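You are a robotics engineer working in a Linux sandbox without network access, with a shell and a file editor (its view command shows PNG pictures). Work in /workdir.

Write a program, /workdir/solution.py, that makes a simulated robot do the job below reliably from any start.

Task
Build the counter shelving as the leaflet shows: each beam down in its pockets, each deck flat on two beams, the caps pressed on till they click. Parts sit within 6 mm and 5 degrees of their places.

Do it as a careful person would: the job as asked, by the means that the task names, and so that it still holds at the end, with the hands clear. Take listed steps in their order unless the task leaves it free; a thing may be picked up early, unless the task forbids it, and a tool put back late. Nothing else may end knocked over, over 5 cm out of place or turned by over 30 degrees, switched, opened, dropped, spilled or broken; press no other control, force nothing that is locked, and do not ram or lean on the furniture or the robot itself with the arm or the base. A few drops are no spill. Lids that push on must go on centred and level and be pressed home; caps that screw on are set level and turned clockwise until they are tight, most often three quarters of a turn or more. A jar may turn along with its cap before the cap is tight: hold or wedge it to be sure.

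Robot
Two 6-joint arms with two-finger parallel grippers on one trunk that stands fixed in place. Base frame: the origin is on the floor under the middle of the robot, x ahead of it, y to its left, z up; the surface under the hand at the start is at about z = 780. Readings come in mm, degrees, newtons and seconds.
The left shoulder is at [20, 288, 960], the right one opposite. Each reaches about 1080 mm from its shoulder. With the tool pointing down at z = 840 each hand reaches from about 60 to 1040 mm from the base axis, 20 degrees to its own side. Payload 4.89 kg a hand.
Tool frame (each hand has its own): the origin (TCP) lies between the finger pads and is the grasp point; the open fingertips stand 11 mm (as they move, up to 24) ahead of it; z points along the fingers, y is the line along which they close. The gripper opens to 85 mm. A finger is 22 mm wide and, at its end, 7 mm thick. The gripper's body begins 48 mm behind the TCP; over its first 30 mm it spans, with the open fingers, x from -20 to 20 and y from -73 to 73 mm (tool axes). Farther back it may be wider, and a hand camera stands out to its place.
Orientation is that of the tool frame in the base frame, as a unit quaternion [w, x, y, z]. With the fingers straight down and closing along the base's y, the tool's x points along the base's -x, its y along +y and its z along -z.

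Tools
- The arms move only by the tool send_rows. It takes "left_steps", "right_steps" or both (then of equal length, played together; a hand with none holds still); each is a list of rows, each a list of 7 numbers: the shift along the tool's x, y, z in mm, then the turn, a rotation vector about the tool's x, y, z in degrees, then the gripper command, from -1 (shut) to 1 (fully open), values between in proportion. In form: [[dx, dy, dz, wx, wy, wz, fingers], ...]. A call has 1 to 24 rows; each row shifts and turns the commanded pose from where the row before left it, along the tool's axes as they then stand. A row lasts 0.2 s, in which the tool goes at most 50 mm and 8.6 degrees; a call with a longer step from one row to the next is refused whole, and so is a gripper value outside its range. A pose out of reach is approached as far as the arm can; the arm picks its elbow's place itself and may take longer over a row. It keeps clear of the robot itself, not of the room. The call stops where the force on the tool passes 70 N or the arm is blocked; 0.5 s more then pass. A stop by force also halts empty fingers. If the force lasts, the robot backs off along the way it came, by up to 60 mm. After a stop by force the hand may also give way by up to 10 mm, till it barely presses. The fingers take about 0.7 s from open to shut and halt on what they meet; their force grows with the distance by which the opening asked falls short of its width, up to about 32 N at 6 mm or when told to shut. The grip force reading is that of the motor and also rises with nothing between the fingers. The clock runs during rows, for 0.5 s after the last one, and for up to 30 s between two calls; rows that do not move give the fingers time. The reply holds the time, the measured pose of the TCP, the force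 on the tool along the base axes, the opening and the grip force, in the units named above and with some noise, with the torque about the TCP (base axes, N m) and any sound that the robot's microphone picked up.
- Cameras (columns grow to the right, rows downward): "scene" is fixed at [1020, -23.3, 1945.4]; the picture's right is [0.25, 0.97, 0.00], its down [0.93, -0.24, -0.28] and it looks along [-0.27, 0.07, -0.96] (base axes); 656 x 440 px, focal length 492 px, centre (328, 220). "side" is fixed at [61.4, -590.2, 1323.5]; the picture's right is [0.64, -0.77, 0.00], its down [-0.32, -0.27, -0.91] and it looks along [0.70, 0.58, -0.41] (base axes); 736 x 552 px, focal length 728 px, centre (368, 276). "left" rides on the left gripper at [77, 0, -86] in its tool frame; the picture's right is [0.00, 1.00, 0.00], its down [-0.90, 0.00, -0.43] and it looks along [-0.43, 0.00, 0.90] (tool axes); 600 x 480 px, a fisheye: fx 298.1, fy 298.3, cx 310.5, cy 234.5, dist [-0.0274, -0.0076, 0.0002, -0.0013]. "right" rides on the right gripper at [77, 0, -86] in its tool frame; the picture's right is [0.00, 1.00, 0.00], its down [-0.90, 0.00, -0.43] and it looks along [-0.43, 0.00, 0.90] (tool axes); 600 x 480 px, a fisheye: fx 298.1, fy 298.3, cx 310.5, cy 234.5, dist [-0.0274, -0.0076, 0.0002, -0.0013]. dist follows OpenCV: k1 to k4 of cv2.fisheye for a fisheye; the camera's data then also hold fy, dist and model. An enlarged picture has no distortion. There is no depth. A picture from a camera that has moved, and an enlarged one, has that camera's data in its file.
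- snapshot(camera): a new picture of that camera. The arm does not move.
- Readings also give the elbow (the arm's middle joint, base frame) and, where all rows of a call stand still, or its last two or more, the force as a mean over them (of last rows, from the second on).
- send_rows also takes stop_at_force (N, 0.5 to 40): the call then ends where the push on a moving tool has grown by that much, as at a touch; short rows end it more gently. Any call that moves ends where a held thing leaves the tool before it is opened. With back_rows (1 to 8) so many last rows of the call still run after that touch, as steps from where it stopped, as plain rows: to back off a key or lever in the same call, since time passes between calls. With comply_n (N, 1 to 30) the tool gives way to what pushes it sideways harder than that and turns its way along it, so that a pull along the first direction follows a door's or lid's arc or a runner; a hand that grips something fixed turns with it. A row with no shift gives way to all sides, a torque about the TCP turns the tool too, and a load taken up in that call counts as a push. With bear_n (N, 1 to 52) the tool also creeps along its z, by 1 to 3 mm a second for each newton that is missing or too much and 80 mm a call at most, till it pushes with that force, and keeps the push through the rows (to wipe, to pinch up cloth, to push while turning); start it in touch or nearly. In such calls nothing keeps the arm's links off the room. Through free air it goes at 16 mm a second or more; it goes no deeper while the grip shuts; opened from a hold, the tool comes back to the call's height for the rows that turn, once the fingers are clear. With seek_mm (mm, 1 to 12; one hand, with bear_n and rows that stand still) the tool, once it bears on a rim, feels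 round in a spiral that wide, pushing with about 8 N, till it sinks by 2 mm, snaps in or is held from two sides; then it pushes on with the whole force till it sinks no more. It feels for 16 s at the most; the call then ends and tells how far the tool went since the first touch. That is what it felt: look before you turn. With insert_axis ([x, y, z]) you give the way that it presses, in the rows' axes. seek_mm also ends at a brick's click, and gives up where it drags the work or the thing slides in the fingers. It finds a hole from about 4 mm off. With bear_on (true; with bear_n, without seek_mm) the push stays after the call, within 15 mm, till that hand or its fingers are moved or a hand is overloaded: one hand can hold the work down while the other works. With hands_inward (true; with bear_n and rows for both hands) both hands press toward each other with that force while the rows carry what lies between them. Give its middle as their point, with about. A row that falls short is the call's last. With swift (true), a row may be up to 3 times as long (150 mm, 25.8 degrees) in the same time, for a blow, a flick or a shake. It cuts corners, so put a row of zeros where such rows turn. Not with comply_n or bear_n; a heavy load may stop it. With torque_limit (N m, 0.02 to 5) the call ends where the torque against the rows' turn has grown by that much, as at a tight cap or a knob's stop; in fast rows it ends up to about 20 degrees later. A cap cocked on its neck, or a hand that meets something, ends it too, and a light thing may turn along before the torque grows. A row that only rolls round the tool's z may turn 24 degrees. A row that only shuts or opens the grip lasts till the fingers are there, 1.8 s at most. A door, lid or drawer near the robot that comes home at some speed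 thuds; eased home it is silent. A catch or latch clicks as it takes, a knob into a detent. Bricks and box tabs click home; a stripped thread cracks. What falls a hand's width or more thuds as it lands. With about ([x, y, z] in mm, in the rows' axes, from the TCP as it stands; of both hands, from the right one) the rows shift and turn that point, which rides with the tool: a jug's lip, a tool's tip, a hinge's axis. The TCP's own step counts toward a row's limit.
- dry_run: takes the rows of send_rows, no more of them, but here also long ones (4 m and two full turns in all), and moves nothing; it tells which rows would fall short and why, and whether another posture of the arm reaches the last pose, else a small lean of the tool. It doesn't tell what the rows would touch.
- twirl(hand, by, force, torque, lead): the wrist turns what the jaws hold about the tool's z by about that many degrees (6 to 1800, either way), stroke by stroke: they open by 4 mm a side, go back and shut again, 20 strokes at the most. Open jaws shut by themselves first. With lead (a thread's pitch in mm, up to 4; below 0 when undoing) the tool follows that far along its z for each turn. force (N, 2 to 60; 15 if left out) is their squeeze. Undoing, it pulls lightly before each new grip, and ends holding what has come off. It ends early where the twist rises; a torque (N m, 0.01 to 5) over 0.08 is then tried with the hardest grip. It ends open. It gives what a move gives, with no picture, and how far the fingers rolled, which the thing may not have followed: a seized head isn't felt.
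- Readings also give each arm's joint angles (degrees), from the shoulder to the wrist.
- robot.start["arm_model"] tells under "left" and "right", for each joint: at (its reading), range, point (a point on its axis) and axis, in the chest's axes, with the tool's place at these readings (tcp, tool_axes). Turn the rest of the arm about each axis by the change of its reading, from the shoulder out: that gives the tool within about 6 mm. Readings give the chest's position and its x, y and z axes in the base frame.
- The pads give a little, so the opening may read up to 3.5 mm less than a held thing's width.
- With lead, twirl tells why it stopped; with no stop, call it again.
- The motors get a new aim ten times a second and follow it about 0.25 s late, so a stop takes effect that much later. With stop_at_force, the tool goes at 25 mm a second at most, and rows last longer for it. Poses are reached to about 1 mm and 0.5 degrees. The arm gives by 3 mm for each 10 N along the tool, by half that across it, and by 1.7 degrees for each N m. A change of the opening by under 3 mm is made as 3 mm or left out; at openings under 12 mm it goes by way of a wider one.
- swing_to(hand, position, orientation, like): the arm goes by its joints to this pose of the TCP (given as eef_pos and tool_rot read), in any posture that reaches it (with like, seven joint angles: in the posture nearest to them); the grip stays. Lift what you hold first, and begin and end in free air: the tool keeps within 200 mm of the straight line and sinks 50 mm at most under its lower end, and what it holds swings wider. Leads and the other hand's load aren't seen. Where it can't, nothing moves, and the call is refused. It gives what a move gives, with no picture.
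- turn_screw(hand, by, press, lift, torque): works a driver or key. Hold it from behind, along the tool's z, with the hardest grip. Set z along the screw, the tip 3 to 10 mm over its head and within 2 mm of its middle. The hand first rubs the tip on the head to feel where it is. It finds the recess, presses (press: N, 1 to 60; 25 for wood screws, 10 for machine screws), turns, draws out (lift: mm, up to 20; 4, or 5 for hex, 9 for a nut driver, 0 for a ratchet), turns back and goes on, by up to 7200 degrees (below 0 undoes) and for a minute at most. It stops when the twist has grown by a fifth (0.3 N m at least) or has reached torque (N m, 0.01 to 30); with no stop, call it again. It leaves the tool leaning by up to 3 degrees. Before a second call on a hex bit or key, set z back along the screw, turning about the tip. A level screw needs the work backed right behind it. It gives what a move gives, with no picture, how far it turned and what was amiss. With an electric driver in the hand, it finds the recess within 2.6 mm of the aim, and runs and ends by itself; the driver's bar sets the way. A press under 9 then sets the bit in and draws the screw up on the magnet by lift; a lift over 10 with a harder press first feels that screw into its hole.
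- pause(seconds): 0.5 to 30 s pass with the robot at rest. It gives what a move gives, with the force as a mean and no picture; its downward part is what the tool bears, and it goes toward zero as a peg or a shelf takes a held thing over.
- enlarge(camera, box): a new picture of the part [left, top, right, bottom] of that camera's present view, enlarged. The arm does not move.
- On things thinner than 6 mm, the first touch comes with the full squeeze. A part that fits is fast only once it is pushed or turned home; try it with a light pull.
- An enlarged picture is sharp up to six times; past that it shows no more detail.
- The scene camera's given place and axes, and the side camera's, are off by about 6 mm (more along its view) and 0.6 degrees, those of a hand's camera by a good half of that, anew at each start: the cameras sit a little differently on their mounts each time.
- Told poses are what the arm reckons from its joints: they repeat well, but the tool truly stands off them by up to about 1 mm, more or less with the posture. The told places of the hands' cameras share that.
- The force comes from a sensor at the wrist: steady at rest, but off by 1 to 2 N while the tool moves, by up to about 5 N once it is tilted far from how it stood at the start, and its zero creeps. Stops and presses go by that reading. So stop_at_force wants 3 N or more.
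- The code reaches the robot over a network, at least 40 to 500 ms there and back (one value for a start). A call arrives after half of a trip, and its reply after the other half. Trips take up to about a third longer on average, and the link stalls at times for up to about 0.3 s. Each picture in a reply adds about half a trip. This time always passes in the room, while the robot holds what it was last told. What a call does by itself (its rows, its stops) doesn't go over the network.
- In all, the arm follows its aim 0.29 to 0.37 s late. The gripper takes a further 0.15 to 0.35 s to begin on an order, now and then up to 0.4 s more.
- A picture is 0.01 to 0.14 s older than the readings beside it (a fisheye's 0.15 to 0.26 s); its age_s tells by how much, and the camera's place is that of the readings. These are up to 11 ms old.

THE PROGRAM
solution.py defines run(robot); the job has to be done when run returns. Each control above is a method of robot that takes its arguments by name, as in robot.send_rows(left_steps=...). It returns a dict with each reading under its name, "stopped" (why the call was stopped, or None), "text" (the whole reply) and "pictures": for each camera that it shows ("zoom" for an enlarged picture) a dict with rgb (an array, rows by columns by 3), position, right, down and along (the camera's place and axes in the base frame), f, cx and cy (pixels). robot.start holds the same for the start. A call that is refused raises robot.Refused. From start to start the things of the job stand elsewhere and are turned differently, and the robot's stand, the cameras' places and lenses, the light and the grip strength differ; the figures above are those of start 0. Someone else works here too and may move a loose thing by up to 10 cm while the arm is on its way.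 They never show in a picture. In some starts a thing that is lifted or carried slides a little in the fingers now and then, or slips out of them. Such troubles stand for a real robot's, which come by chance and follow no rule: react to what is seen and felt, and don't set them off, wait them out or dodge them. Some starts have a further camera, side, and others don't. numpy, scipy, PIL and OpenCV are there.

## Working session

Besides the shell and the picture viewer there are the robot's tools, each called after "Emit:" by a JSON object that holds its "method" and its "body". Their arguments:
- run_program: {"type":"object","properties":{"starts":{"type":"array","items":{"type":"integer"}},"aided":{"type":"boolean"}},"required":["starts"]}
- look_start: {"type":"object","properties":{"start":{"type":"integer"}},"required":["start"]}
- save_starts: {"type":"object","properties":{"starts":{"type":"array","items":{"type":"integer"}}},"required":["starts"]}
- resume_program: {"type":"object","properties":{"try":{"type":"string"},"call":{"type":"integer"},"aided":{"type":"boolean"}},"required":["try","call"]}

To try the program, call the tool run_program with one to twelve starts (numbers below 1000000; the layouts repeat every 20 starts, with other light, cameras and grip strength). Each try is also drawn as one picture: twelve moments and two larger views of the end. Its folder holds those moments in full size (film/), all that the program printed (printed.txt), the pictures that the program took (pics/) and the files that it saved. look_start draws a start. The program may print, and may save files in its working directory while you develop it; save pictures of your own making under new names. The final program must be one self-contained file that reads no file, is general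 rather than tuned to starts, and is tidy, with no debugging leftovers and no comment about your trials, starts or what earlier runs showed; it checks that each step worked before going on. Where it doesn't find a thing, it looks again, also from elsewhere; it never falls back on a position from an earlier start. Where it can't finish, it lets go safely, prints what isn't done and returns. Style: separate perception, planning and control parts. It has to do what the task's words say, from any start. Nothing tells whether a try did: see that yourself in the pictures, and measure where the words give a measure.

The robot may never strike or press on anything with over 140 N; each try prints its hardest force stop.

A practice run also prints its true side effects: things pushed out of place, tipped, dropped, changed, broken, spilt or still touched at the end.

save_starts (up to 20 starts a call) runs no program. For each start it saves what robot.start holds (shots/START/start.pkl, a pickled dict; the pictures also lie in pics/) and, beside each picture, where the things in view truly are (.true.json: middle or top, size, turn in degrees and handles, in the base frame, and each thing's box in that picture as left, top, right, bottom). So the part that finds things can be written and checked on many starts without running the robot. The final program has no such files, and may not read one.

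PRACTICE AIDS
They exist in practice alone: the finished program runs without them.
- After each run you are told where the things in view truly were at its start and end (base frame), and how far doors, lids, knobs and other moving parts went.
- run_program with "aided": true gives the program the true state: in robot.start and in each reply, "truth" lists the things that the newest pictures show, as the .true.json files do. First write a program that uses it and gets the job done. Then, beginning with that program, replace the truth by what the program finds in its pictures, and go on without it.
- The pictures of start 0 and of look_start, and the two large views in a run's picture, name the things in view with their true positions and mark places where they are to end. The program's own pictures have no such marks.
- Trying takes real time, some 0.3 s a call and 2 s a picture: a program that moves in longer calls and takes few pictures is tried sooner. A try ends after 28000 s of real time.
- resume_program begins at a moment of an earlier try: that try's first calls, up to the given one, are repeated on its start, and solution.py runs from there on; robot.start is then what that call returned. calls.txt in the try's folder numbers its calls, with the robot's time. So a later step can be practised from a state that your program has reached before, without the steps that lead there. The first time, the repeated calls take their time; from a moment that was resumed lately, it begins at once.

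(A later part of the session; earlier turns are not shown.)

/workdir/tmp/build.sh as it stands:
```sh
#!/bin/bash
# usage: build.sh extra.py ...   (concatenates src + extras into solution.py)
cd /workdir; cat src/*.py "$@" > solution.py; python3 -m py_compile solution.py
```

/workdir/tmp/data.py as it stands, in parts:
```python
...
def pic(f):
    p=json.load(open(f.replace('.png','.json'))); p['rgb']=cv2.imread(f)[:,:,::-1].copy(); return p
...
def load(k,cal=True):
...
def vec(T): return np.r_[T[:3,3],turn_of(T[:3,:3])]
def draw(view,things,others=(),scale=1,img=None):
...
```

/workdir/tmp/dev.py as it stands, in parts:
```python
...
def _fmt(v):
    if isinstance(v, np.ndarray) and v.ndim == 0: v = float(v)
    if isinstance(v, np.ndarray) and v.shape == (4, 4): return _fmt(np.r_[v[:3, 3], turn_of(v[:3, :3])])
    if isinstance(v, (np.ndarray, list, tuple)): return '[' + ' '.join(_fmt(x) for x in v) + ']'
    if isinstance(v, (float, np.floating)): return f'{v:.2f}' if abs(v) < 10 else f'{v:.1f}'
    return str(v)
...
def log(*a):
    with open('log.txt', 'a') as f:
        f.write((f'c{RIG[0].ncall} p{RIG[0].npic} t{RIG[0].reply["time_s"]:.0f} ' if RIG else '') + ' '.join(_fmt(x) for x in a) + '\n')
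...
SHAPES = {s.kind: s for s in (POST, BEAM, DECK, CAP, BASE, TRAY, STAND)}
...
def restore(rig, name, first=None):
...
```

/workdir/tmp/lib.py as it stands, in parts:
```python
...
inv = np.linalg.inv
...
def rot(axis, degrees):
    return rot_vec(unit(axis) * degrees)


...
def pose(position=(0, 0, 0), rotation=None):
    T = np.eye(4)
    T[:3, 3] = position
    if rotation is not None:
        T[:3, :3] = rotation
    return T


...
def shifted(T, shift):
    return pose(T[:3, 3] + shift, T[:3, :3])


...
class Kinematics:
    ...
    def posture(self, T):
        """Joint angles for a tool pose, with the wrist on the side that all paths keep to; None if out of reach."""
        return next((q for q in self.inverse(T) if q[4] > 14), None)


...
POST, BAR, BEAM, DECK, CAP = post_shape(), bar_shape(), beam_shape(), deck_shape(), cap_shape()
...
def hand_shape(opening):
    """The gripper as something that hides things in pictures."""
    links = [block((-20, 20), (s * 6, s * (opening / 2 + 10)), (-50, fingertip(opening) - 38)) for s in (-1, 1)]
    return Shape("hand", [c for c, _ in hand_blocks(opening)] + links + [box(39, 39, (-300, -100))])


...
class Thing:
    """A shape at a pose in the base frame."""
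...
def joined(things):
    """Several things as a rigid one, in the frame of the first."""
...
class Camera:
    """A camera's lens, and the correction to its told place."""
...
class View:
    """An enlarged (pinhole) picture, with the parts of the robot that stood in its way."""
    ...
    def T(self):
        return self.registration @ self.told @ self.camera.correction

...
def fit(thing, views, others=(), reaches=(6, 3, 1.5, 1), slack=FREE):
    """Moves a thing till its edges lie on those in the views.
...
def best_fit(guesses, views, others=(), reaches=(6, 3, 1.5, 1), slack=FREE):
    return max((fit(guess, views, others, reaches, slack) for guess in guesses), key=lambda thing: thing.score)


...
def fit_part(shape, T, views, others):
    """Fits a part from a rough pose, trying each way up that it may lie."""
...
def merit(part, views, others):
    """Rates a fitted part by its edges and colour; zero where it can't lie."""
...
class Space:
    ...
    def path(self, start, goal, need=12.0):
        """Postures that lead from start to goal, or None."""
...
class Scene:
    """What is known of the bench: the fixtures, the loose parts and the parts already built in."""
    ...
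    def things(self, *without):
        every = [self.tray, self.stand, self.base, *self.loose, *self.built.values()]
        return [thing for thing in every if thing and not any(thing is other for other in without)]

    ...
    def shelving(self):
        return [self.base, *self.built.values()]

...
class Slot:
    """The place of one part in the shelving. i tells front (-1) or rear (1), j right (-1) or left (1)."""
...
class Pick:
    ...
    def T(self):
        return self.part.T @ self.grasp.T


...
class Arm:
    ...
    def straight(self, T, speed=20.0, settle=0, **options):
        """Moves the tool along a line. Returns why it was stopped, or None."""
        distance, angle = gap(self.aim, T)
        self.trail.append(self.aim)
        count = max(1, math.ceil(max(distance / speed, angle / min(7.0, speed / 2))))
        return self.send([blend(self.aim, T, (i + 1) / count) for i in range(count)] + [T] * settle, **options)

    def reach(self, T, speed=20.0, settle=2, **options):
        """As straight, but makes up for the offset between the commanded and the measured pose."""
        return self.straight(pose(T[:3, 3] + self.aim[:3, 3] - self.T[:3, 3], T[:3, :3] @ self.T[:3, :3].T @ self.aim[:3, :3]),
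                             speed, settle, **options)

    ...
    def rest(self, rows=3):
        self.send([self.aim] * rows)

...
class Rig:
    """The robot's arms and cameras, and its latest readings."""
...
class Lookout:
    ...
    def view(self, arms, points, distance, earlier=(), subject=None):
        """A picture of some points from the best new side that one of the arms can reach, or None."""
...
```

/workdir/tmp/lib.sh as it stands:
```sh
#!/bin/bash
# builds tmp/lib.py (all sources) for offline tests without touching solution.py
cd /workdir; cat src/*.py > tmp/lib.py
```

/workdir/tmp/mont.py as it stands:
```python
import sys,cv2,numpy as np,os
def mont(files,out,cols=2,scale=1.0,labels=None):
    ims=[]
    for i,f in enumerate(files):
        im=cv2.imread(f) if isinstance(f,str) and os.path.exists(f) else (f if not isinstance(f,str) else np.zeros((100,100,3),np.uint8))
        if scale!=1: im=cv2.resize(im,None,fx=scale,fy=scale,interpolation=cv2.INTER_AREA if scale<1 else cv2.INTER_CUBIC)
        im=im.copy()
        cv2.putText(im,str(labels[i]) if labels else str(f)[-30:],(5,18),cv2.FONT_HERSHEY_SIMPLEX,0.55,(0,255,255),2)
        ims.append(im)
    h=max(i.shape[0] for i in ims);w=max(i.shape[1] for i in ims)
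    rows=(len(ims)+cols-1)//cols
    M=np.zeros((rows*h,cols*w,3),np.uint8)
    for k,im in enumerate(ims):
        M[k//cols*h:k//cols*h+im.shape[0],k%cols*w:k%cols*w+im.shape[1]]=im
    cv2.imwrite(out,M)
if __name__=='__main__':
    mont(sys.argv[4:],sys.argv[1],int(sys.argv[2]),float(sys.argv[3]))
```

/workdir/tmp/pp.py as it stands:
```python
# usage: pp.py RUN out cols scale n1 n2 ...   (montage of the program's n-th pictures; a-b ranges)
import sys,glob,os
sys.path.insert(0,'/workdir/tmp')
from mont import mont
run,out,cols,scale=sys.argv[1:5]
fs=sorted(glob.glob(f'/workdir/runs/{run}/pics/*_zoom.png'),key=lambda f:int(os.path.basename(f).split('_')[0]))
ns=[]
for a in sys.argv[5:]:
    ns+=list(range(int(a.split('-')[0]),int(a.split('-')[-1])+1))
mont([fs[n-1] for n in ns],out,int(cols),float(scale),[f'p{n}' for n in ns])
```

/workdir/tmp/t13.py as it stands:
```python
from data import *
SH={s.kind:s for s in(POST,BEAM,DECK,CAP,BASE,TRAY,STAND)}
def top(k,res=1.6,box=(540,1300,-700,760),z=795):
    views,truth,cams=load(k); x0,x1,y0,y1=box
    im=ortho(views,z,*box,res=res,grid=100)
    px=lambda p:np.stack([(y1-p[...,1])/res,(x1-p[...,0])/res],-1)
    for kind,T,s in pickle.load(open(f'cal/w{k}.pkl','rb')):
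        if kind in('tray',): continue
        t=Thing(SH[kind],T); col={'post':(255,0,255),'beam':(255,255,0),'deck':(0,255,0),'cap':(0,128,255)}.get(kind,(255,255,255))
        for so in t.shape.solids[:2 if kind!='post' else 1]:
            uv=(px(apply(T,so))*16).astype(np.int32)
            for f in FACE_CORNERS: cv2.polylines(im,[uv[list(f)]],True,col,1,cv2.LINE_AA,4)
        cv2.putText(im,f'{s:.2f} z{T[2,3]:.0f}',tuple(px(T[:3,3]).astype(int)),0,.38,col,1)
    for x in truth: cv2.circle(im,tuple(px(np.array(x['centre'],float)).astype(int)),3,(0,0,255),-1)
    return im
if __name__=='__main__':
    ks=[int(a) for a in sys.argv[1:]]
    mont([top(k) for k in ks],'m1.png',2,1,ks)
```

View /workdir/tmp/m1.png

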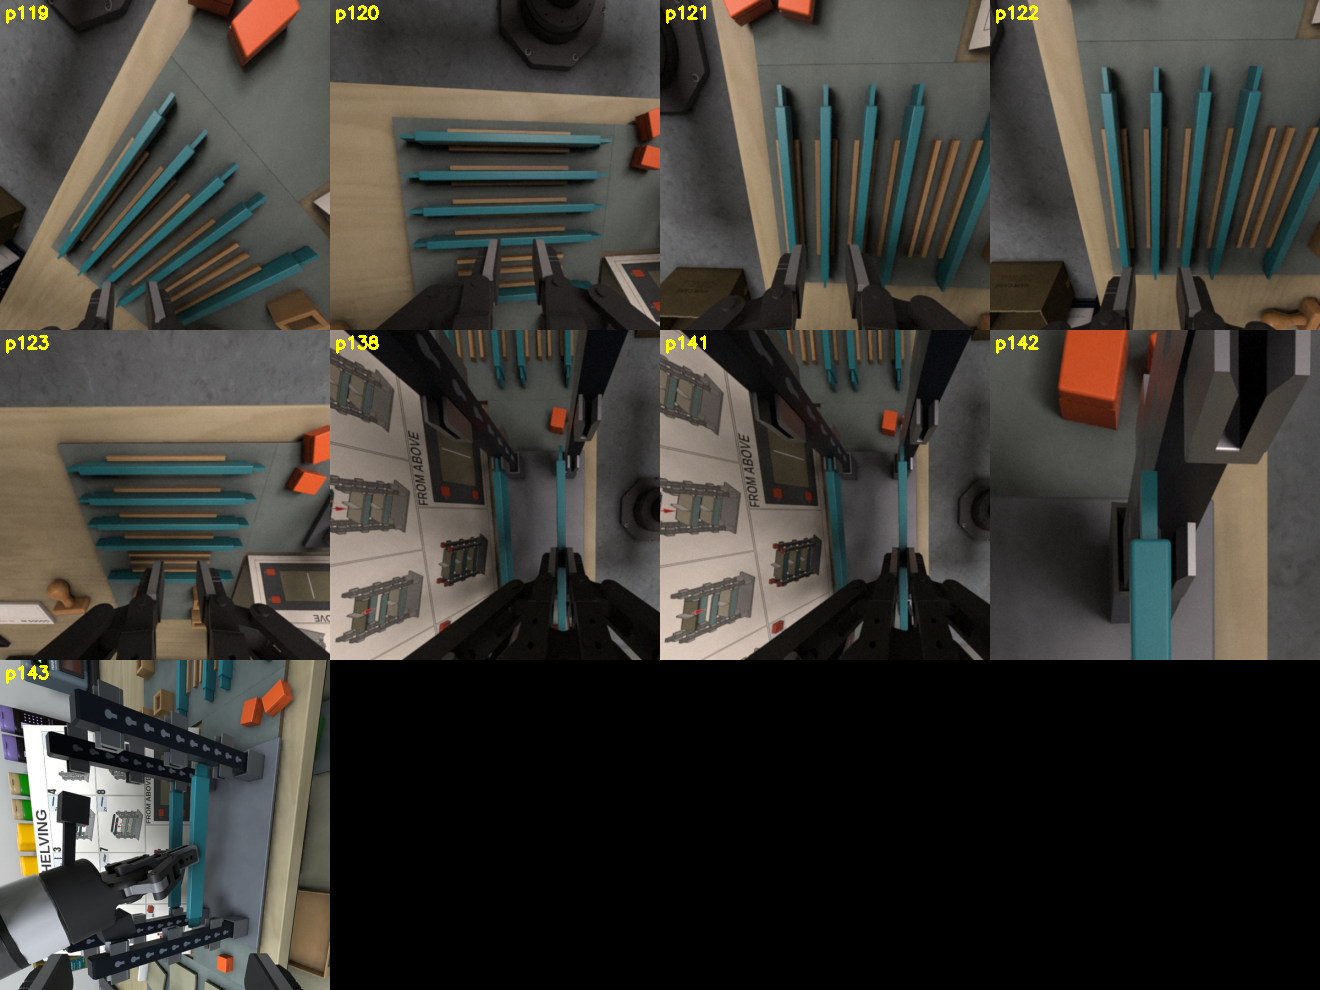

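```bash
cd /workdir; sed -n 1,60p tmp/data.py; cat tmp/plan0.py | head -50; cat src/b_kinematics.py
```

```text
import os,sys,glob,json,pickle,time
os.system('/workdir/tmp/lib.sh'); sys.path.insert(0,'/workdir/tmp')
from lib import *
from mont import mont
np.set_printoptions(precision=2,suppress=True,linewidth=170)
def folder(k): return sorted(glob.glob(f'/workdir/runs/0[01][09]_start{k}/survey.pkl'))[-1][:-11]
def pic(f):
    p=json.load(open(f.replace('.png','.json'))); p['rgb']=cv2.imread(f)[:,:,::-1].copy(); return p
KS=list(range(20))
def load(k,cal=True):
    d=folder(k)
    cams={n:Camera(pic(f'{d}/pics/000_{n}.png')) for n in('right','left')}
    meta=pickle.load(open(d+'/survey.pkl','rb'))
    views=[View(pic(f),cams[s],[Thing(hand_shape(85),T) for T in Ts],o) for f,(s,o,Ts) in zip(sorted(glob.glob(d+'/pics/*zoom.png')),meta)]
    truth={}
    for t in pickle.load(open(d+'/truth.pkl','rb')):
        for x in t or []: truth[(x['name'],tuple(x['centre']))]=x
    if cal:
        f=f'/workdir/tmp/cal/{k}.pkl'
        if not os.path.exists(f):
            calibrate(views); os.makedirs('/workdir/tmp/cal',exist_ok=True); pickle.dump({n:c.correction for n,c in cams.items()},open(f,'wb'))
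        for n,c in pickle.load(open(f,'rb')).items(): cams[n].correction=c
    return views,list(truth.values()),cams
def vec(T): return np.r_[T[:3,3],turn_of(T[:3,:3])]
def draw(view,things,others=(),scale=1,img=None):
    im=cv2.resize(view.rgb[:,:,::-1],None,fx=scale,fy=scale,interpolation=cv2.INTER_CUBIC) if img is None else img
    for t in things:
        s=Sighting(view,t,Solids([t,*[o for o in others if o is not t],*view.blockers]))
        if not len(s.edges): continue
        s.match(t.T,1)
        for p,w,o in zip(view.project(s.points)[0],s.weight,s.offset):
            g=w*np.exp(-0.5*(o/(1.8*math.hypot(.25,.6*s.pixel)))**2)
            cv2.circle(im,tuple((((p+.5)*scale-.5)*16).round().astype(int)),16,(0,int(255*g),int(255*(1-g))),-1,cv2.LINE_AA,4)
    return im
def wire(view,things,scale=1,img=None,col=(255,255,0)):
    im=cv2.resize(view.rgb[:,:,::-1],None,fx=scale,fy=scale,interpolation=cv2.INTER_CUBIC) if img is None else img
    for t in things:
        for s in t.shape.solids:
            uv,d=view.project(apply(t.T,s))
            if d.min()<15 or np.abs(uv).max()>1e4: continue
            uv=(((uv+.5)*scale-.5)*16).round().astype(np.int32)
            for f in FACE_CORNERS: cv2.polylines(im,[uv[list(f)]],True,col,1,cv2.LINE_AA,4)
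    return im
def ortho(views,z,x0,x1,y0,y1,res=1.0,grid=50):
    xs=np.arange(x1,x0,-res); ys=np.arange(y1,y0,-res)
    P=np.stack([*np.meshgrid(xs,ys,indexing='ij'),np.full((len(xs),len(ys)),z)],-1); st=[]
    for v in views:
        uv,d=v.project(P); im=sample(v.rgb.astype(np.float32),uv)
        m=v.contains(uv)&(sample(cv2.dilate(v.covered(v.blockers),np.ones((9,9),np.uint8)),uv)==0)&(d>50)
        im[~m]=np.nan; st.append(im)
    import warnings
    with warnings.catch_warnings():
        warnings.simplefilter('ignore'); im=np.nan_to_num(np.nanmedian(st,0))
    im=np.clip((im/255)**0.7*300,0,255).astype(np.uint8)[:,:,::-1].copy()
    if grid:
        for x in np.arange(math.ceil(x0/grid)*grid,x1,grid):
            r=int((x1-x)/res); im[r:r+1,::4]=(0,255,255); cv2.putText(im,str(int(x)),(2,r-2),0,.45,(0,0,255),1)
        for y in np.arange(math.ceil(y0/grid)*grid,y1,grid):
            c=int((y1-y)/res); im[::4,c:c+1]=(0,255,255); cv2.putText(im,str(int(y)),(c+2,im.shape[0]-4),0,.45,(0,0,255),1)
    return im
from data import *
from t13 import SH
START=pickle.load(open('/workdir/shots/0/start.pkl','rb'))
class A:
    def __init__(s,side):
        s.side=side; s.kinematics=Kinematics(side,START); s.shoulder=s.kinematics.base*s.kinematics.flip
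    def parked(s):
        T=pose((400,-450*s.kinematics.flip[1],1150),np.diag([-1.,1,-1])); q=next(q for q in s.kinematics.inverse(T) if q[4]>14)
        return np.vstack([*link_spheres(s.kinematics.chain(q)[1]),moved(T,hand_spheres(85))[::4]])
ARMS=[A('right'),A('left')]
ARMS[0].parked_other,ARMS[1].parked_other=ARMS[1].parked(),ARMS[0].parked()
def scene_of(k):
    f=f'cal/c{k}.pkl'
    W=[Thing(SH[a],T,s) for a,T,s in pickle.load(open(f'cal/w{k}.pkl','rb'))]
    W=[t for t in W if t.at[0]>560]
    if not os.path.exists(f):
        views,truth,cams=load(k); learn_table_tone(views); pickle.dump((Clutter(views,W,W[1]),truth),open(f,'wb'))
    sc=Scene(W[1],W[0],W[2]); sc.loose=W[3:]; sc.clutter,truth=pickle.load(open(f,'rb'))
    for x in truth:
        if 'ving post' in x['name'] and min(np.linalg.norm(t.at-x['centre']) for t in sc.loose)>20:
            sc.loose.append(Thing(POST,pose(x['centre'],rot(Z,x['yaw']+90)@LYING_POST)))
    return sc
def say(t):
    R=t.T[:3,:3]; return f'{t.at.round().astype(int)} az{math.degrees(math.atan2(R[1,2],R[0,2])):.0f} el{math.degrees(math.asin(R[2,2])):.0f} roll{math.degrees(math.asin(min(1,abs(R[2,0])))):.0f}'
def job(k):
    sc=scene_of(k); msg=f'== {k} stand pitch {turn_of(sc.stand.T[:3,:3])[1]:.0f} y{sc.stand.at[1]:.0f}\n'; slots=leaflet()[0]
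    while slots:
        opts=[]; t0=time.time()
        for p in [t for t in sc.loose if t.shape is POST]:
            pl=Planner(sc,p); d=pl.direct(pl.picks(ARMS,grasps_of(POST)),slots)
            if d: opts.append(d)
        if not opts: break
        pick,pc=min(opts,key=lambda d:d[0].cost+d[1].cost); g=pick.grasp
        msg+=f'  {say(pick.part)} {pick.arm.side} w{g.width} z{g.spot[2]:.0f} tilt{math.degrees(math.asin(-g.T[2,2])):.0f} -> {pc.slot} cost {pick.cost:.0f}+{pc.cost:.0f} lifts{len(pick.lifts)} {time.time()-t0:.0f}s\n'
        sc.loose.remove(pick.part); slots.remove(pc.slot); sc.built[pc.slot]=Thing(POST,pc.poses[-1])
    for p in [t for t in sc.loose if t.shape is POST]:
        t0=time.time(); pl=Planner(sc,p); a=pl.picks(ARMS,grasps_of(POST)); b=pl.picks(ARMS,skew_grasps_of(POST))
        msg+=f'  LEFT {say(p)} picks {len(a)} ok {sum(pl.complete(x) for x in a[:8])} skew {len(b)} ok {sum(pl.complete(x) for x in b[:8])} {time.time()-t0:.0f}s\n'
    return msg
if __name__=='__main__':
    from multiprocessing import Pool
    cv2.setNumThreads(1); t0=time.time(); print([len(grasps_of(s)) for s in(POST,BEAM,DECK,CAP)],len(skew_grasps_of(POST)),time.time()-t0)
    for m in Pool(2).imap(job,[int(a) for a in sys.argv[1:]] or [k for k in KS if k!=14]): print(m,end='',flush=True)


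# ---------------------------------------------------------------- arm kinematics

class Kinematics:
    """Closed-form model of one arm. The left arm is the right one's mirror image."""

    UPPER, FORE, OFFSET, WRIST, HAND = 425.0, 392.0, 134.0, 100.0, 242.0
    LOW = np.array([-168.0, -93.0, 6.0, -63.0, -167.0, -172.0])
    HIGH = np.array([168.0, 110.0, 161.0, 270.0, 167.0, 172.0])

    def __init__(self, side, start):
        self.flip = np.array([1.0, 1.0 if side == "right" else -1.0, 1.0])
        self.base = (np.array(start["arm_model"][side]["point"][0]) + start["chest position"]) * self.flip

    def chain(self, q):
        """Tool pose, and the joint points with the directions n (pitch axes) and k (wrist link)."""
        a, b, c, d, e, f = np.radians(q)
        u, n = np.array([math.cos(a), math.sin(a), 0.0]), np.array([-math.sin(a), math.cos(a), 0.0])
        t = b + c - d + math.pi / 2
        elbow = self.base + self.UPPER * (math.sin(b) * u + math.cos(b) * Z)
        wrist = elbow + self.FORE * (math.sin(b + c) * u + math.cos(b + c) * Z)
        k = math.sin(t) * u + math.cos(t) * Z
        across = math.cos(t) * u - math.sin(t) * Z
        flange = wrist + self.OFFSET * n + self.WRIST * k
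        z = math.cos(e) * n + math.sin(e) * across
        side = math.cos(e) * across - math.sin(e) * n
        x, y = -math.cos(f) * k - math.sin(f) * side, math.sin(f) * k - math.cos(f) * side
        m = self.flip
        T = pose((flange + self.HAND * z) * m, np.column_stack([x * m, y * m * m[1], z * m]))
        return T, [v * m for v in (self.base, elbow, wrist, flange, n, k)]

    def forward(self, q):
        return self.chain(q)[0]

    def inverse(self, T):
        """The joint angles (up to two wrist postures) that reach a tool pose."""
        m = self.flip
        p, x, z = T[:3, 3] * m, T[:3, 0] * m, T[:3, 2] * m
        dx, dy, dz = p - self.HAND * z - self.base
        if dx * dx + dy * dy < (self.OFFSET + 20) ** 2:
            return []
        r = math.sqrt(dx * dx + dy * dy - self.OFFSET ** 2)
        a = math.atan2(dy, dx) - math.atan2(self.OFFSET, r)
        u, n = np.array([math.cos(a), math.sin(a), 0.0]), np.array([-math.sin(a), math.cos(a), 0.0])
        found = []
        for sign in (1.0, -1.0):
            e = sign * math.acos(np.clip(z @ n, -1, 1))
            t = math.atan2(-z[2] * sign, (z @ u) * sign)
            ru, rz = r - self.WRIST * math.sin(t), dz - self.WRIST * math.cos(t)
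            cosine = (ru * ru + rz * rz - self.UPPER ** 2 - self.FORE ** 2) / (2 * self.UPPER * self.FORE)
            if abs(cosine) > 1:
                continue
            c = math.acos(cosine)
            b = math.atan2(ru, rz) - math.atan2(self.FORE * math.sin(c), self.UPPER + self.FORE * cosine)
            k = math.sin(t) * u + math.cos(t) * Z
            side = math.cos(e) * (math.cos(t) * u - math.sin(t) * Z) - math.sin(e) * n
            q = np.degrees([a, b, c, b + c + math.pi / 2 - t, e, math.atan2(-x @ side, -x @ k)])
            q[3] = (q[3] + 76.5) % 360 - 76.5
            if np.all(q >= self.LOW) and np.all(q <= self.HIGH):
                found.append(q)
        return found

    def posture(self, T):
        """Joint angles for a tool pose, with the wrist on the side that all paths keep to; None if out of reach."""
        return next((q for q in self.inverse(T) if q[4] > 14), None)
```

```bash
cd /workdir; cat tmp/lib.sh; cat > tmp/replay.py <<'E'
from plan0 import *
import lib
def state(run,call):
    cs=sorted(int(f.split('_c')[-1][:-4]) for f in glob.glob(f'/workdir/runs/{run}/state_c*.pkl'))
    c=max(x for x in cs if x<=call)
    f=f'/workdir/runs/{run}/state_c{c}.pkl'
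    sc=restore(None,f)
    d=f'/workdir/runs/{run}/pics/000_'
    if not os.path.exists(d+'left.json'): d=sorted(glob.glob('/workdir/runs/*_'+run.split('_')[1]+'/pics/000_left.json'))[-1][:-9]
    cams={n:Camera(pic(d+n+'.png')) for n in('right','left')}
    for n,(c,t) in pickle.load(open(f,'rb'))['cams'].items():
        if n in cams: cams[n].correction,cams[n].table_tone=c,t
    return sc,cams
def views_of(run,cams,ns):
    fs=sorted(glob.glob(f'/workdir/runs/{run}/pics/*_zoom.png'),key=lambda f:int(os.path.basename(f).split('_')[0]))
    out=[]
    for n in ns:
        name,opening,Ts,ws,*more=pickle.load(open(f'/workdir/runs/{run}/v{n:03d}.pkl','rb'))
        v=View(pic(fs[n-1]),cams[name],[Thing(hand_shape(max(round(w),0)),T) for T,w in zip(Ts,ws)],opening); v.more=more[0] if more else None
        out.append(v)
    return out
def scene_at(run,call,view):
    sc=state(run,call)[0]; d=view.more
    th=[t and Thing(SHAPES[t[0]],t[1]) for t in d['things']]
    s=Scene(*th[:3]); s.loose=th[3:]; s.clutter=sc.clutter
    s.built={Slot(SHAPES[k],i,j,l):Thing(SHAPES[k],T) for (k,i,j,l),T in d['built']}
    return s,[Thing(SHAPES[k],T) for k,T in d['held']]
E
cat > tmp/u1.py <<'E'
from replay import *
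run='026_start13'
sc,cams=state(run,376)
vs=views_of(run,cams,[119,120])
part=min(sc.loose,key=lambda t:np.linalg.norm(t.at-(697,-278,800)))
others=sc.things(part)
print(vec(part.T),[v.eye for v in vs])
for name,f in [('free',fit(part,vs,others)),('tight',fit(part,vs,others,(3,1.5,1),np.full(6,2.))),('narrow',fit(part,vs,others,(1.5,1),np.full(6,2.))),('part',fit_part(BEAM,part.T,vs,others))]:
    print(name,vec(f.T),f.score,f.support,merit(f,vs,others))
t=fit(part,vs,others,(3,1.5,1),np.full(6,2.)); f=fit(part,vs,others)
ims=[draw(v,[x],others) for x in (t,f) for v in vs]
sc,cams=state(run,390)
vs=views_of(run,cams,[138,139,141,142])
whole=joined(sc.shelving()); others=sc.things(*sc.shelving())
for g in (vs[:2],vs[2:]):
  for re in ((5,3,1.5,1),(3,1.5,1),(1.5,1)):
    f=fit(whole,g,others,re,np.array([3.0,3.0,1.5,.2,.2,.7])); print(re,f.score,f.support,vec(inv(whole.T)@f.T))
ims+=[draw(v,[whole],others) for v in vs[2:]]
mont(ims,'m1.png',3,0.75,list(range(9)))
E
cd tmp; export OMP_NUM_THREADS=1; python3 u1.py
```

```text
#!/bin/bash
# builds tmp/lib.py (all sources) for offline tests without touching solution.py
cd /workdir; cat src/*.py > tmp/lib.pyTraceback (most recent call last):
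  File "/workdir/tmp/u1.py", line 3, in <module>
    sc,cams=state(run,376)
            ~~~~~^^^^^^^^^
  File "/workdir/tmp/replay.py", line 7, in state
    sc=restore(None,f)
       ^^^^^^^
NameError: name 'restore' is not defined
```

```bash
cd /workdir; cat > tmp/lib.sh <<'E'
#!/bin/bash
# builds tmp/lib.py (all sources) for offline tests without touching solution.py
cd /workdir; cat src/*.py tmp/dev.py > tmp/lib.$$.tmp; echo 'def log(*a): VERBOSE and print("   ",*[_fmt(x) for x in a])
VERBOSE=[]' >> tmp/lib.$$.tmp; mv tmp/lib.$$.tmp tmp/lib.py
E
cd tmp; export OMP_NUM_THREADS=1; python3 u1.py
```

```text
[ 697.21 -278.5   800.04    1.61    0.96   90.03] [array([ 696.11, -190.65,  977.38]), array([ 697.06, -304.55,  993.74])]
free [ 697.44 -268.4   814.17   -0.97    4.89   90.11] 0.7358851078306198 169.25357480104256 0.7358851078306198
tight [ 697.25 -278.85  800.04    2.74    1.56   90.05] 0.6727828527167279 133.21100483791213 0.6727828527167279
narrow [ 697.42 -278.88  799.96    1.97    0.81   90.1 ] 0.637224394500317 115.97483979905769 0.637224394500317
part [ 697.45 -261.25  815.9     2.6     1.51   90.14] 0.7140330511474567 162.79953566162013 0.7140330511474567
(5, 3, 1.5, 1) 0.5948724289549472 242.11307858466353 [-0.77  1.17 -0.29  0.02  0.17 -0.05]
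(3, 1.5, 1) 0.5953456808764227 242.30569211670405 [-0.77  1.17 -0.28  0.02  0.18 -0.05]
(1.5, 1) 0.5990419688400345 242.01295541137392 [-0.76  1.15 -0.31  0.02  0.17 -0.05]
(5, 3, 1.5, 1) 0.30324441240522276 122.51074261170999 [-2.8  -0.08 -1.82  0.02  0.05  0.66]
(3, 1.5, 1) 0.26921552017110467 107.68620806844187 [-0.61  0.74  0.28 -0.03  0.06 -0.4 ]
(1.5, 1) 0.2566451128144683 103.94127068985966 [-0.39  0.65  0.07 -0.02  0.05 -0.28]
```

View /workdir/tmp/m1.png

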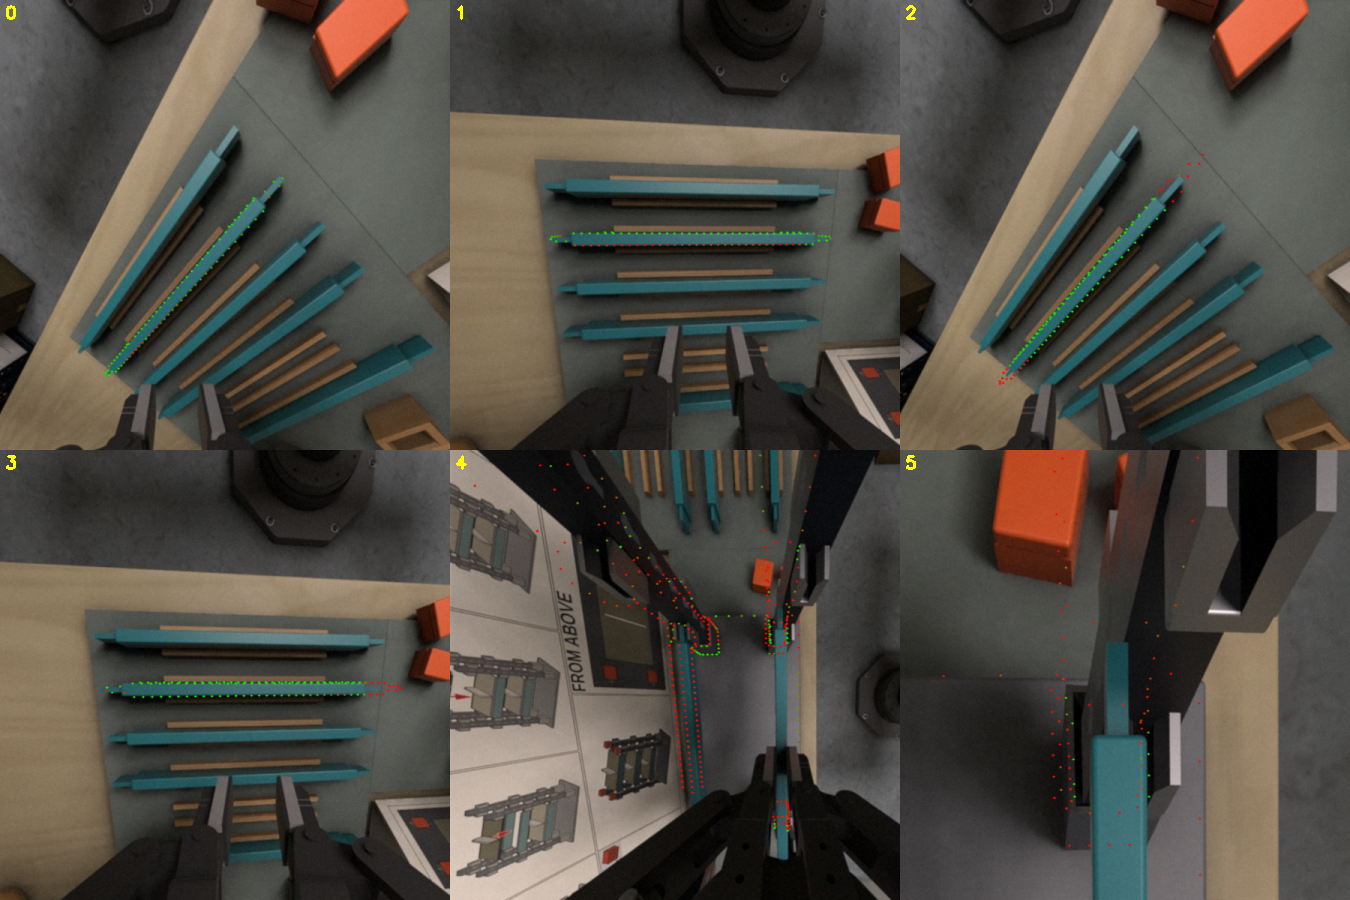

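```bash
cd /workdir/tmp; cat > u1.py <<'E'
from replay import *
run='026_start13'
sc,cams=state(run,390)
whole=joined(sc.shelving()); others=sc.things(*sc.shelving())
for ns in ([138],[139],[140],[141],[142],[143]):
    g=views_of(run,cams,ns)
    f=best_fit([Thing(whole.shape,whole.T@pose((x,y,0))) for x in (-12,-6,0,6,12) for y in (-5,0,5)],g,others,(5,3,1.5,1),np.array([5.0,5.0,1.5,.2,.2,1.7])); print(ns,f.score,f.support,vec(inv(whole.T)@f.T),g[0].eye, g[0].blockers[0].at)
E
export OMP_NUM_THREADS=1; python3 u1.py; awk '{c=substr($1,2)+0} c>=446 && c<=470' ../runs/026_start13/log.txt | grep -v '  post ' | cut -c1-150 | head -12; sed -n '421,440p' ../runs/026_start13/calls.txt | tr '\n' ';'; for n in $(ls ../runs/026_start13/pics | grep zoom.json | sort -n | sed -n '138,143p'); do grep -o '"age_s": *[0-9.]*' ../runs/026_start13/pics/$n; done
```

```text
[138] 0.6270424264849469 195.63723706330342 [-0.68  1.24 -0.3   0.02  0.09 -0.01] [ 685.49   12.55 1031.5 ] [682.7  58.4 925. ]
[139] 0.4626430162658646 44.87637257778887 [-0.25  0.9  -0.3   0.04  0.09 -0.31] [ 685.49   12.56 1031.6 ] [682.7  58.4 925. ]
[140] 0.7170111887826403 559.2687272504594 [-0.59  1.34 -1.37 -0.03 -0.12 -0.32] [ 426.02   50.71 1109.93] [682.7  58.4 925. ]
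[141] 0.3290486773201857 103.32128467853832 [-5.43  0.42 -0.17 -0.02 -0.01  0.09] [ 672.     12.25 1033.88] [668.8  58.2 927.4]
[142] 0.34416579034531547 28.565760598661182 [-1.11  2.44  0.34 -0.    0.02 -0.17] [ 672.     12.35 1033.88] [668.8  58.2 927.4]
[143] 0.3147506462669738 239.21049116290007 [-6.12  0.84  1.11 -0.01 -0.09 -0.37] [ 426.12   50.71 1109.93] [668.8  58.2 927.4]
c446 p144 t1002 CHECKPOINT built 5 real 1235 cpu 210
c450 p146 t1018 inspect beam [665.0 -278.7 800.9] [0.81 0.85] [[2.56 4.91] [2.22 2.15]]
c450 p146 t1018 MOVE Pick beam [664.7 -278.4 798.7 -0.86 -1.05 90.2] right 22.7 [6.90 0.00 25.3 179.0 0.00 18.8]
c453 p147 t1027 glance 0.54 42.8 [0.05 -0.40 0.17] 0.35
c455 p147 t1031 approach None [0.46 -0.02 0.22 -0.23 0.03 0.18] [0.60 1.10 0.80]
c456 p147 t1032 shut 7.90 8 [0.70 1.00 1.10] 33.1
c457 p147 t1036 lifted 7.90 [0.30 1.20 -0.90]
c458 p148 t1036 load 1 False 0.77 46.1 [-0.06 0.29 -0.04 0.00 -0.00 0.23]
c458 p148 t1036 INSERT front beam of level 1 1.23
c460 p148 t1044 watched True [-273.8 -0.68 172.6]
c462 p150 t1044 shelving 0.65 185.3 [1.18 -0.24 -0.16 -0.00 -0.14 0.33]
c462 p150 t1044 shelving 0.78 639.9 [0.27 -0.81 0.44 0.13 0.09 -0.42]
421 953.9 s enlarge;422 955.5 s send_rows;423 957.6 s send_rows;424 957.7 s enlarge;425 957.8 s enlarge;426 958.0 s enlarge;427 959.7 s send_rows;428 961.7 s send_rows;429 961.8 s enlarge;430 961.9 s enlarge;431 962.1 s enlarge;432 963.7 s send_rows;433 965.5 s send_rows;434 967.2 s send_rows;435 972.7 s send_rows;436 976.0 s send_rows;437 977.3 s send_rows;438 978.8 s send_rows;439 980.1 s send_rows;440 987.0 s send_rows;"age_s": 0.179
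"age_s": 0.187
"age_s": 0.178
"age_s": 0.188
"age_s": 0.181
"age_s": 0.196
```

```bash
cd /workdir/tmp; cat > u1.py <<'E'
from replay import *
run='026_start13'
sc,cams=state(run,390)
whole=joined(sc.shelving()); others=sc.things(*sc.shelving())
g=views_of(run,cams,[143])
f=best_fit([Thing(whole.shape,whole.T@pose((x,0,0),rot(Z,a)@rot(Y,b))) for x in (-12,-6,0,6) for a in (-4,-2,0,2,4) for b in (0,-2.5,-5)],g,others,(5,3,1.5,1),np.array([5.0,5.0,3,1,2,2])); print(f.score,f.support,vec(inv(whole.T)@f.T))
h=views_of(run,cams,[140])
mont([draw(h[0],[whole],others,1.2),draw(g[0],[whole],others,1.2)],'m1.png',2,1,[140,143])
E
export OMP_NUM_THREADS=1; python3 u1.py
```

```text
0.7254966217250577 558.6323987282944 [-1.25  1.4   2.02  0.24 -3.91 -0.06]
```

View /workdir/tmp/m1.png

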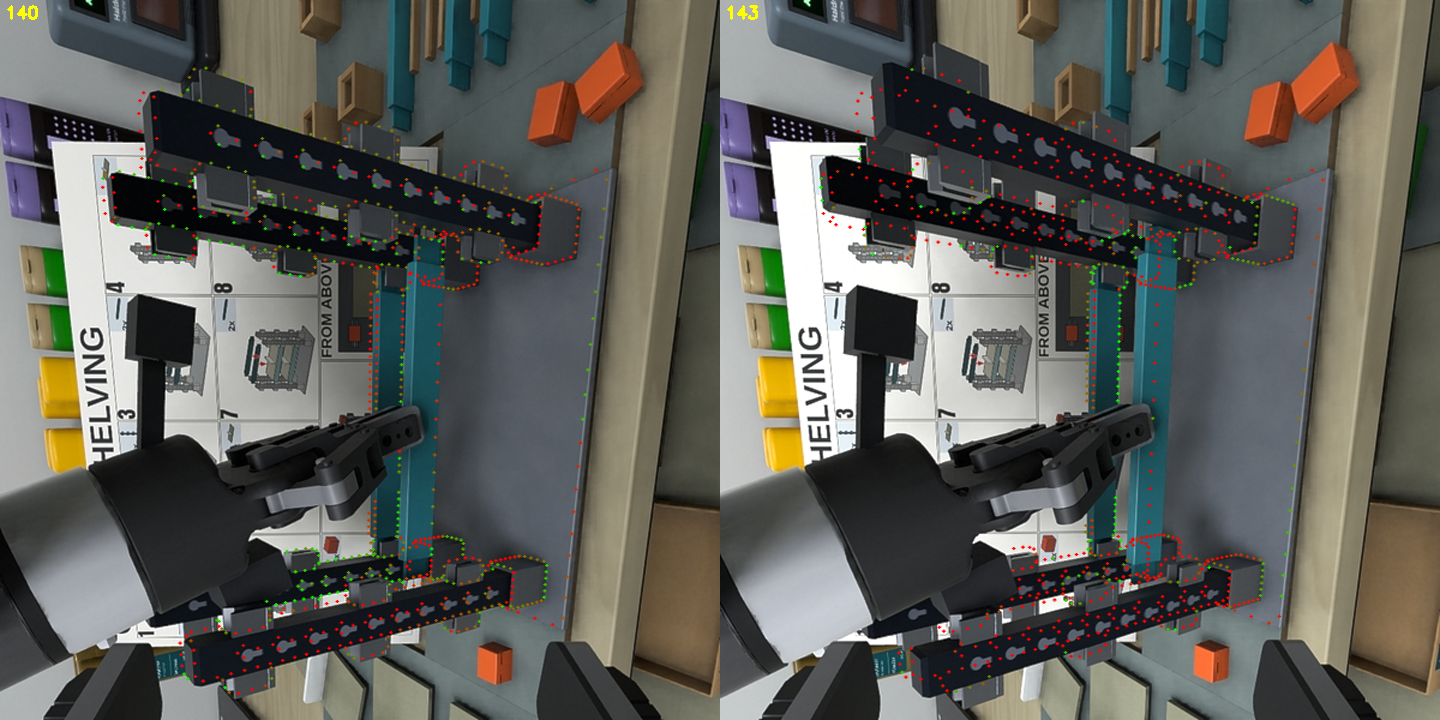

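```bash
cd /workdir
cat > tmp/e8.py <<'E'

def run(robot):
    rig = Rig(robot); arm = rig.arms['right']
    A = arm.T
    arm.straight(shifted(A, 60 * Z), 40.0, 1); A = arm.aim
    for d in (250, 310, 330, 400):
        s = arm.straight(shifted(A, d * X), 30.0, 2)
        q = arm.kinematics.posture(shifted(A, d * X))
        print(d, s, np.round(arm.T[:3, 3] - A[:3, 3], 1), np.round(arm.q), q if q is None else np.round(q), [l[:200] for l in rig.reply['text'].split('\n') if not l.startswith(('time_s', 'left', 'right', 'chest'))])
    arm.rest()
    s = arm.straight(A, 30.0, 2)
    print(s, np.round(arm.T[:3, 3] - A[:3, 3], 1))
E
tmp/build.sh tmp/dev.py tmp/e8.py
```

```text
(no output)
```

Emit:
{"method": "run_program", "body": {"starts": [0]}}

```text
start 0: the program ran to its end; ended at 14 s after 7 calls; force stops 0; side effects: none; picture: runs/027_start0/film.png
truly, at the start (base frame, mm): shelving post middle [956.0, -131.0, 794.0], turned -108.0 degrees; shelving post middle [980.0, 3.0, 789.0], turned -117.0 degrees; shelving post middle [726.0, -234.0, 821.0], turned 72.0 degrees; shelving post middle [866.0, -162.0, 825.0], turned 68.0 degrees; shelving beam middle [781.0, -230.0, 799.0], turned -90.0 degrees; shelving beam middle [747.0, -230.0, 799.0], turned -90.0 degrees; shelving beam middle [854.0, -363.0, 791.0], turned 0.0 degrees; shelving beam middle [681.0, -230.0, 799.0], turned -90.0 degrees; shelving beam middle [648.0, -230.0, 799.0], turned -90.0 degrees; shelving beam middle [615.0, -230.0, 799.0], turned -90.0 degrees; shelving deck middle [649.0, 425.0, 806.0], turned -90.0 degrees; shelving deck middle [765.0, 425.0, 806.0], turned -90.0 degrees; shelving deck middle [953.0, 409.0, 803.0], turned -142.0 degrees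; post cap middle [660.0, 281.0, 797.0], turned 12.0 degrees; post cap middle [700.0, 282.0, 797.0], turned -90.0 degrees; post cap middle [635.0, -82.0, 797.0], turned -90.0 degrees
truly, at the end (base frame, mm): shelving post middle [956.0, -131.0, 794.0], turned -108.0 degrees; shelving post middle [980.0, 3.0, 789.0], turned -117.0 degrees; shelving post middle [726.0, -234.0, 821.0], turned 72.0 degrees; shelving post middle [866.0, -162.0, 825.0], turned 68.0 degrees; shelving beam middle [781.0, -230.0, 799.0], turned -90.0 degrees; shelving beam middle [747.0, -230.0, 799.0], turned -90.0 degrees; shelving beam middle [854.0, -363.0, 791.0], turned 0.0 degrees; shelving beam middle [681.0, -230.0, 799.0], turned -90.0 degrees; shelving beam middle [648.0, -230.0, 799.0], turned -90.0 degrees; shelving beam middle [615.0, -230.0, 799.0], turned -90.0 degrees; shelving deck middle [649.0, 425.0, 806.0], turned -90.0 degrees; shelving deck middle [765.0, 425.0, 806.0], turned -90.0 degrees; shelving deck middle [953.0, 409.0, 803.0], turned -142.0 degrees; post cap middle [660.0, 281.0, 797.0], turned 12.0 degrees; post cap middle [700.0, 282.0, 797.0], turned -90.0 degrees; post cap middle [635.0, -82.0, 797.0], turned -90.0 degrees
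250 None [250.    0.4   0. ] [-2. 41. 24. 65. 90. -2.] [-3. 41. 24. 65. 90. -3.] []
310 None [ 2.731e+02 -2.000e-01 -8.000e-01] [-2. 53.  1. 54. 90. -2.] None []
330 None [ 2.747e+02  1.000e-01 -1.100e+00] [-2. 53.  1. 55. 90. -2.] None []
400 None [276.3  -0.5  -2.2] [-2. 53.  1. 55. 90. -2.] None []
None [-123.8    0.    -6. ]
```

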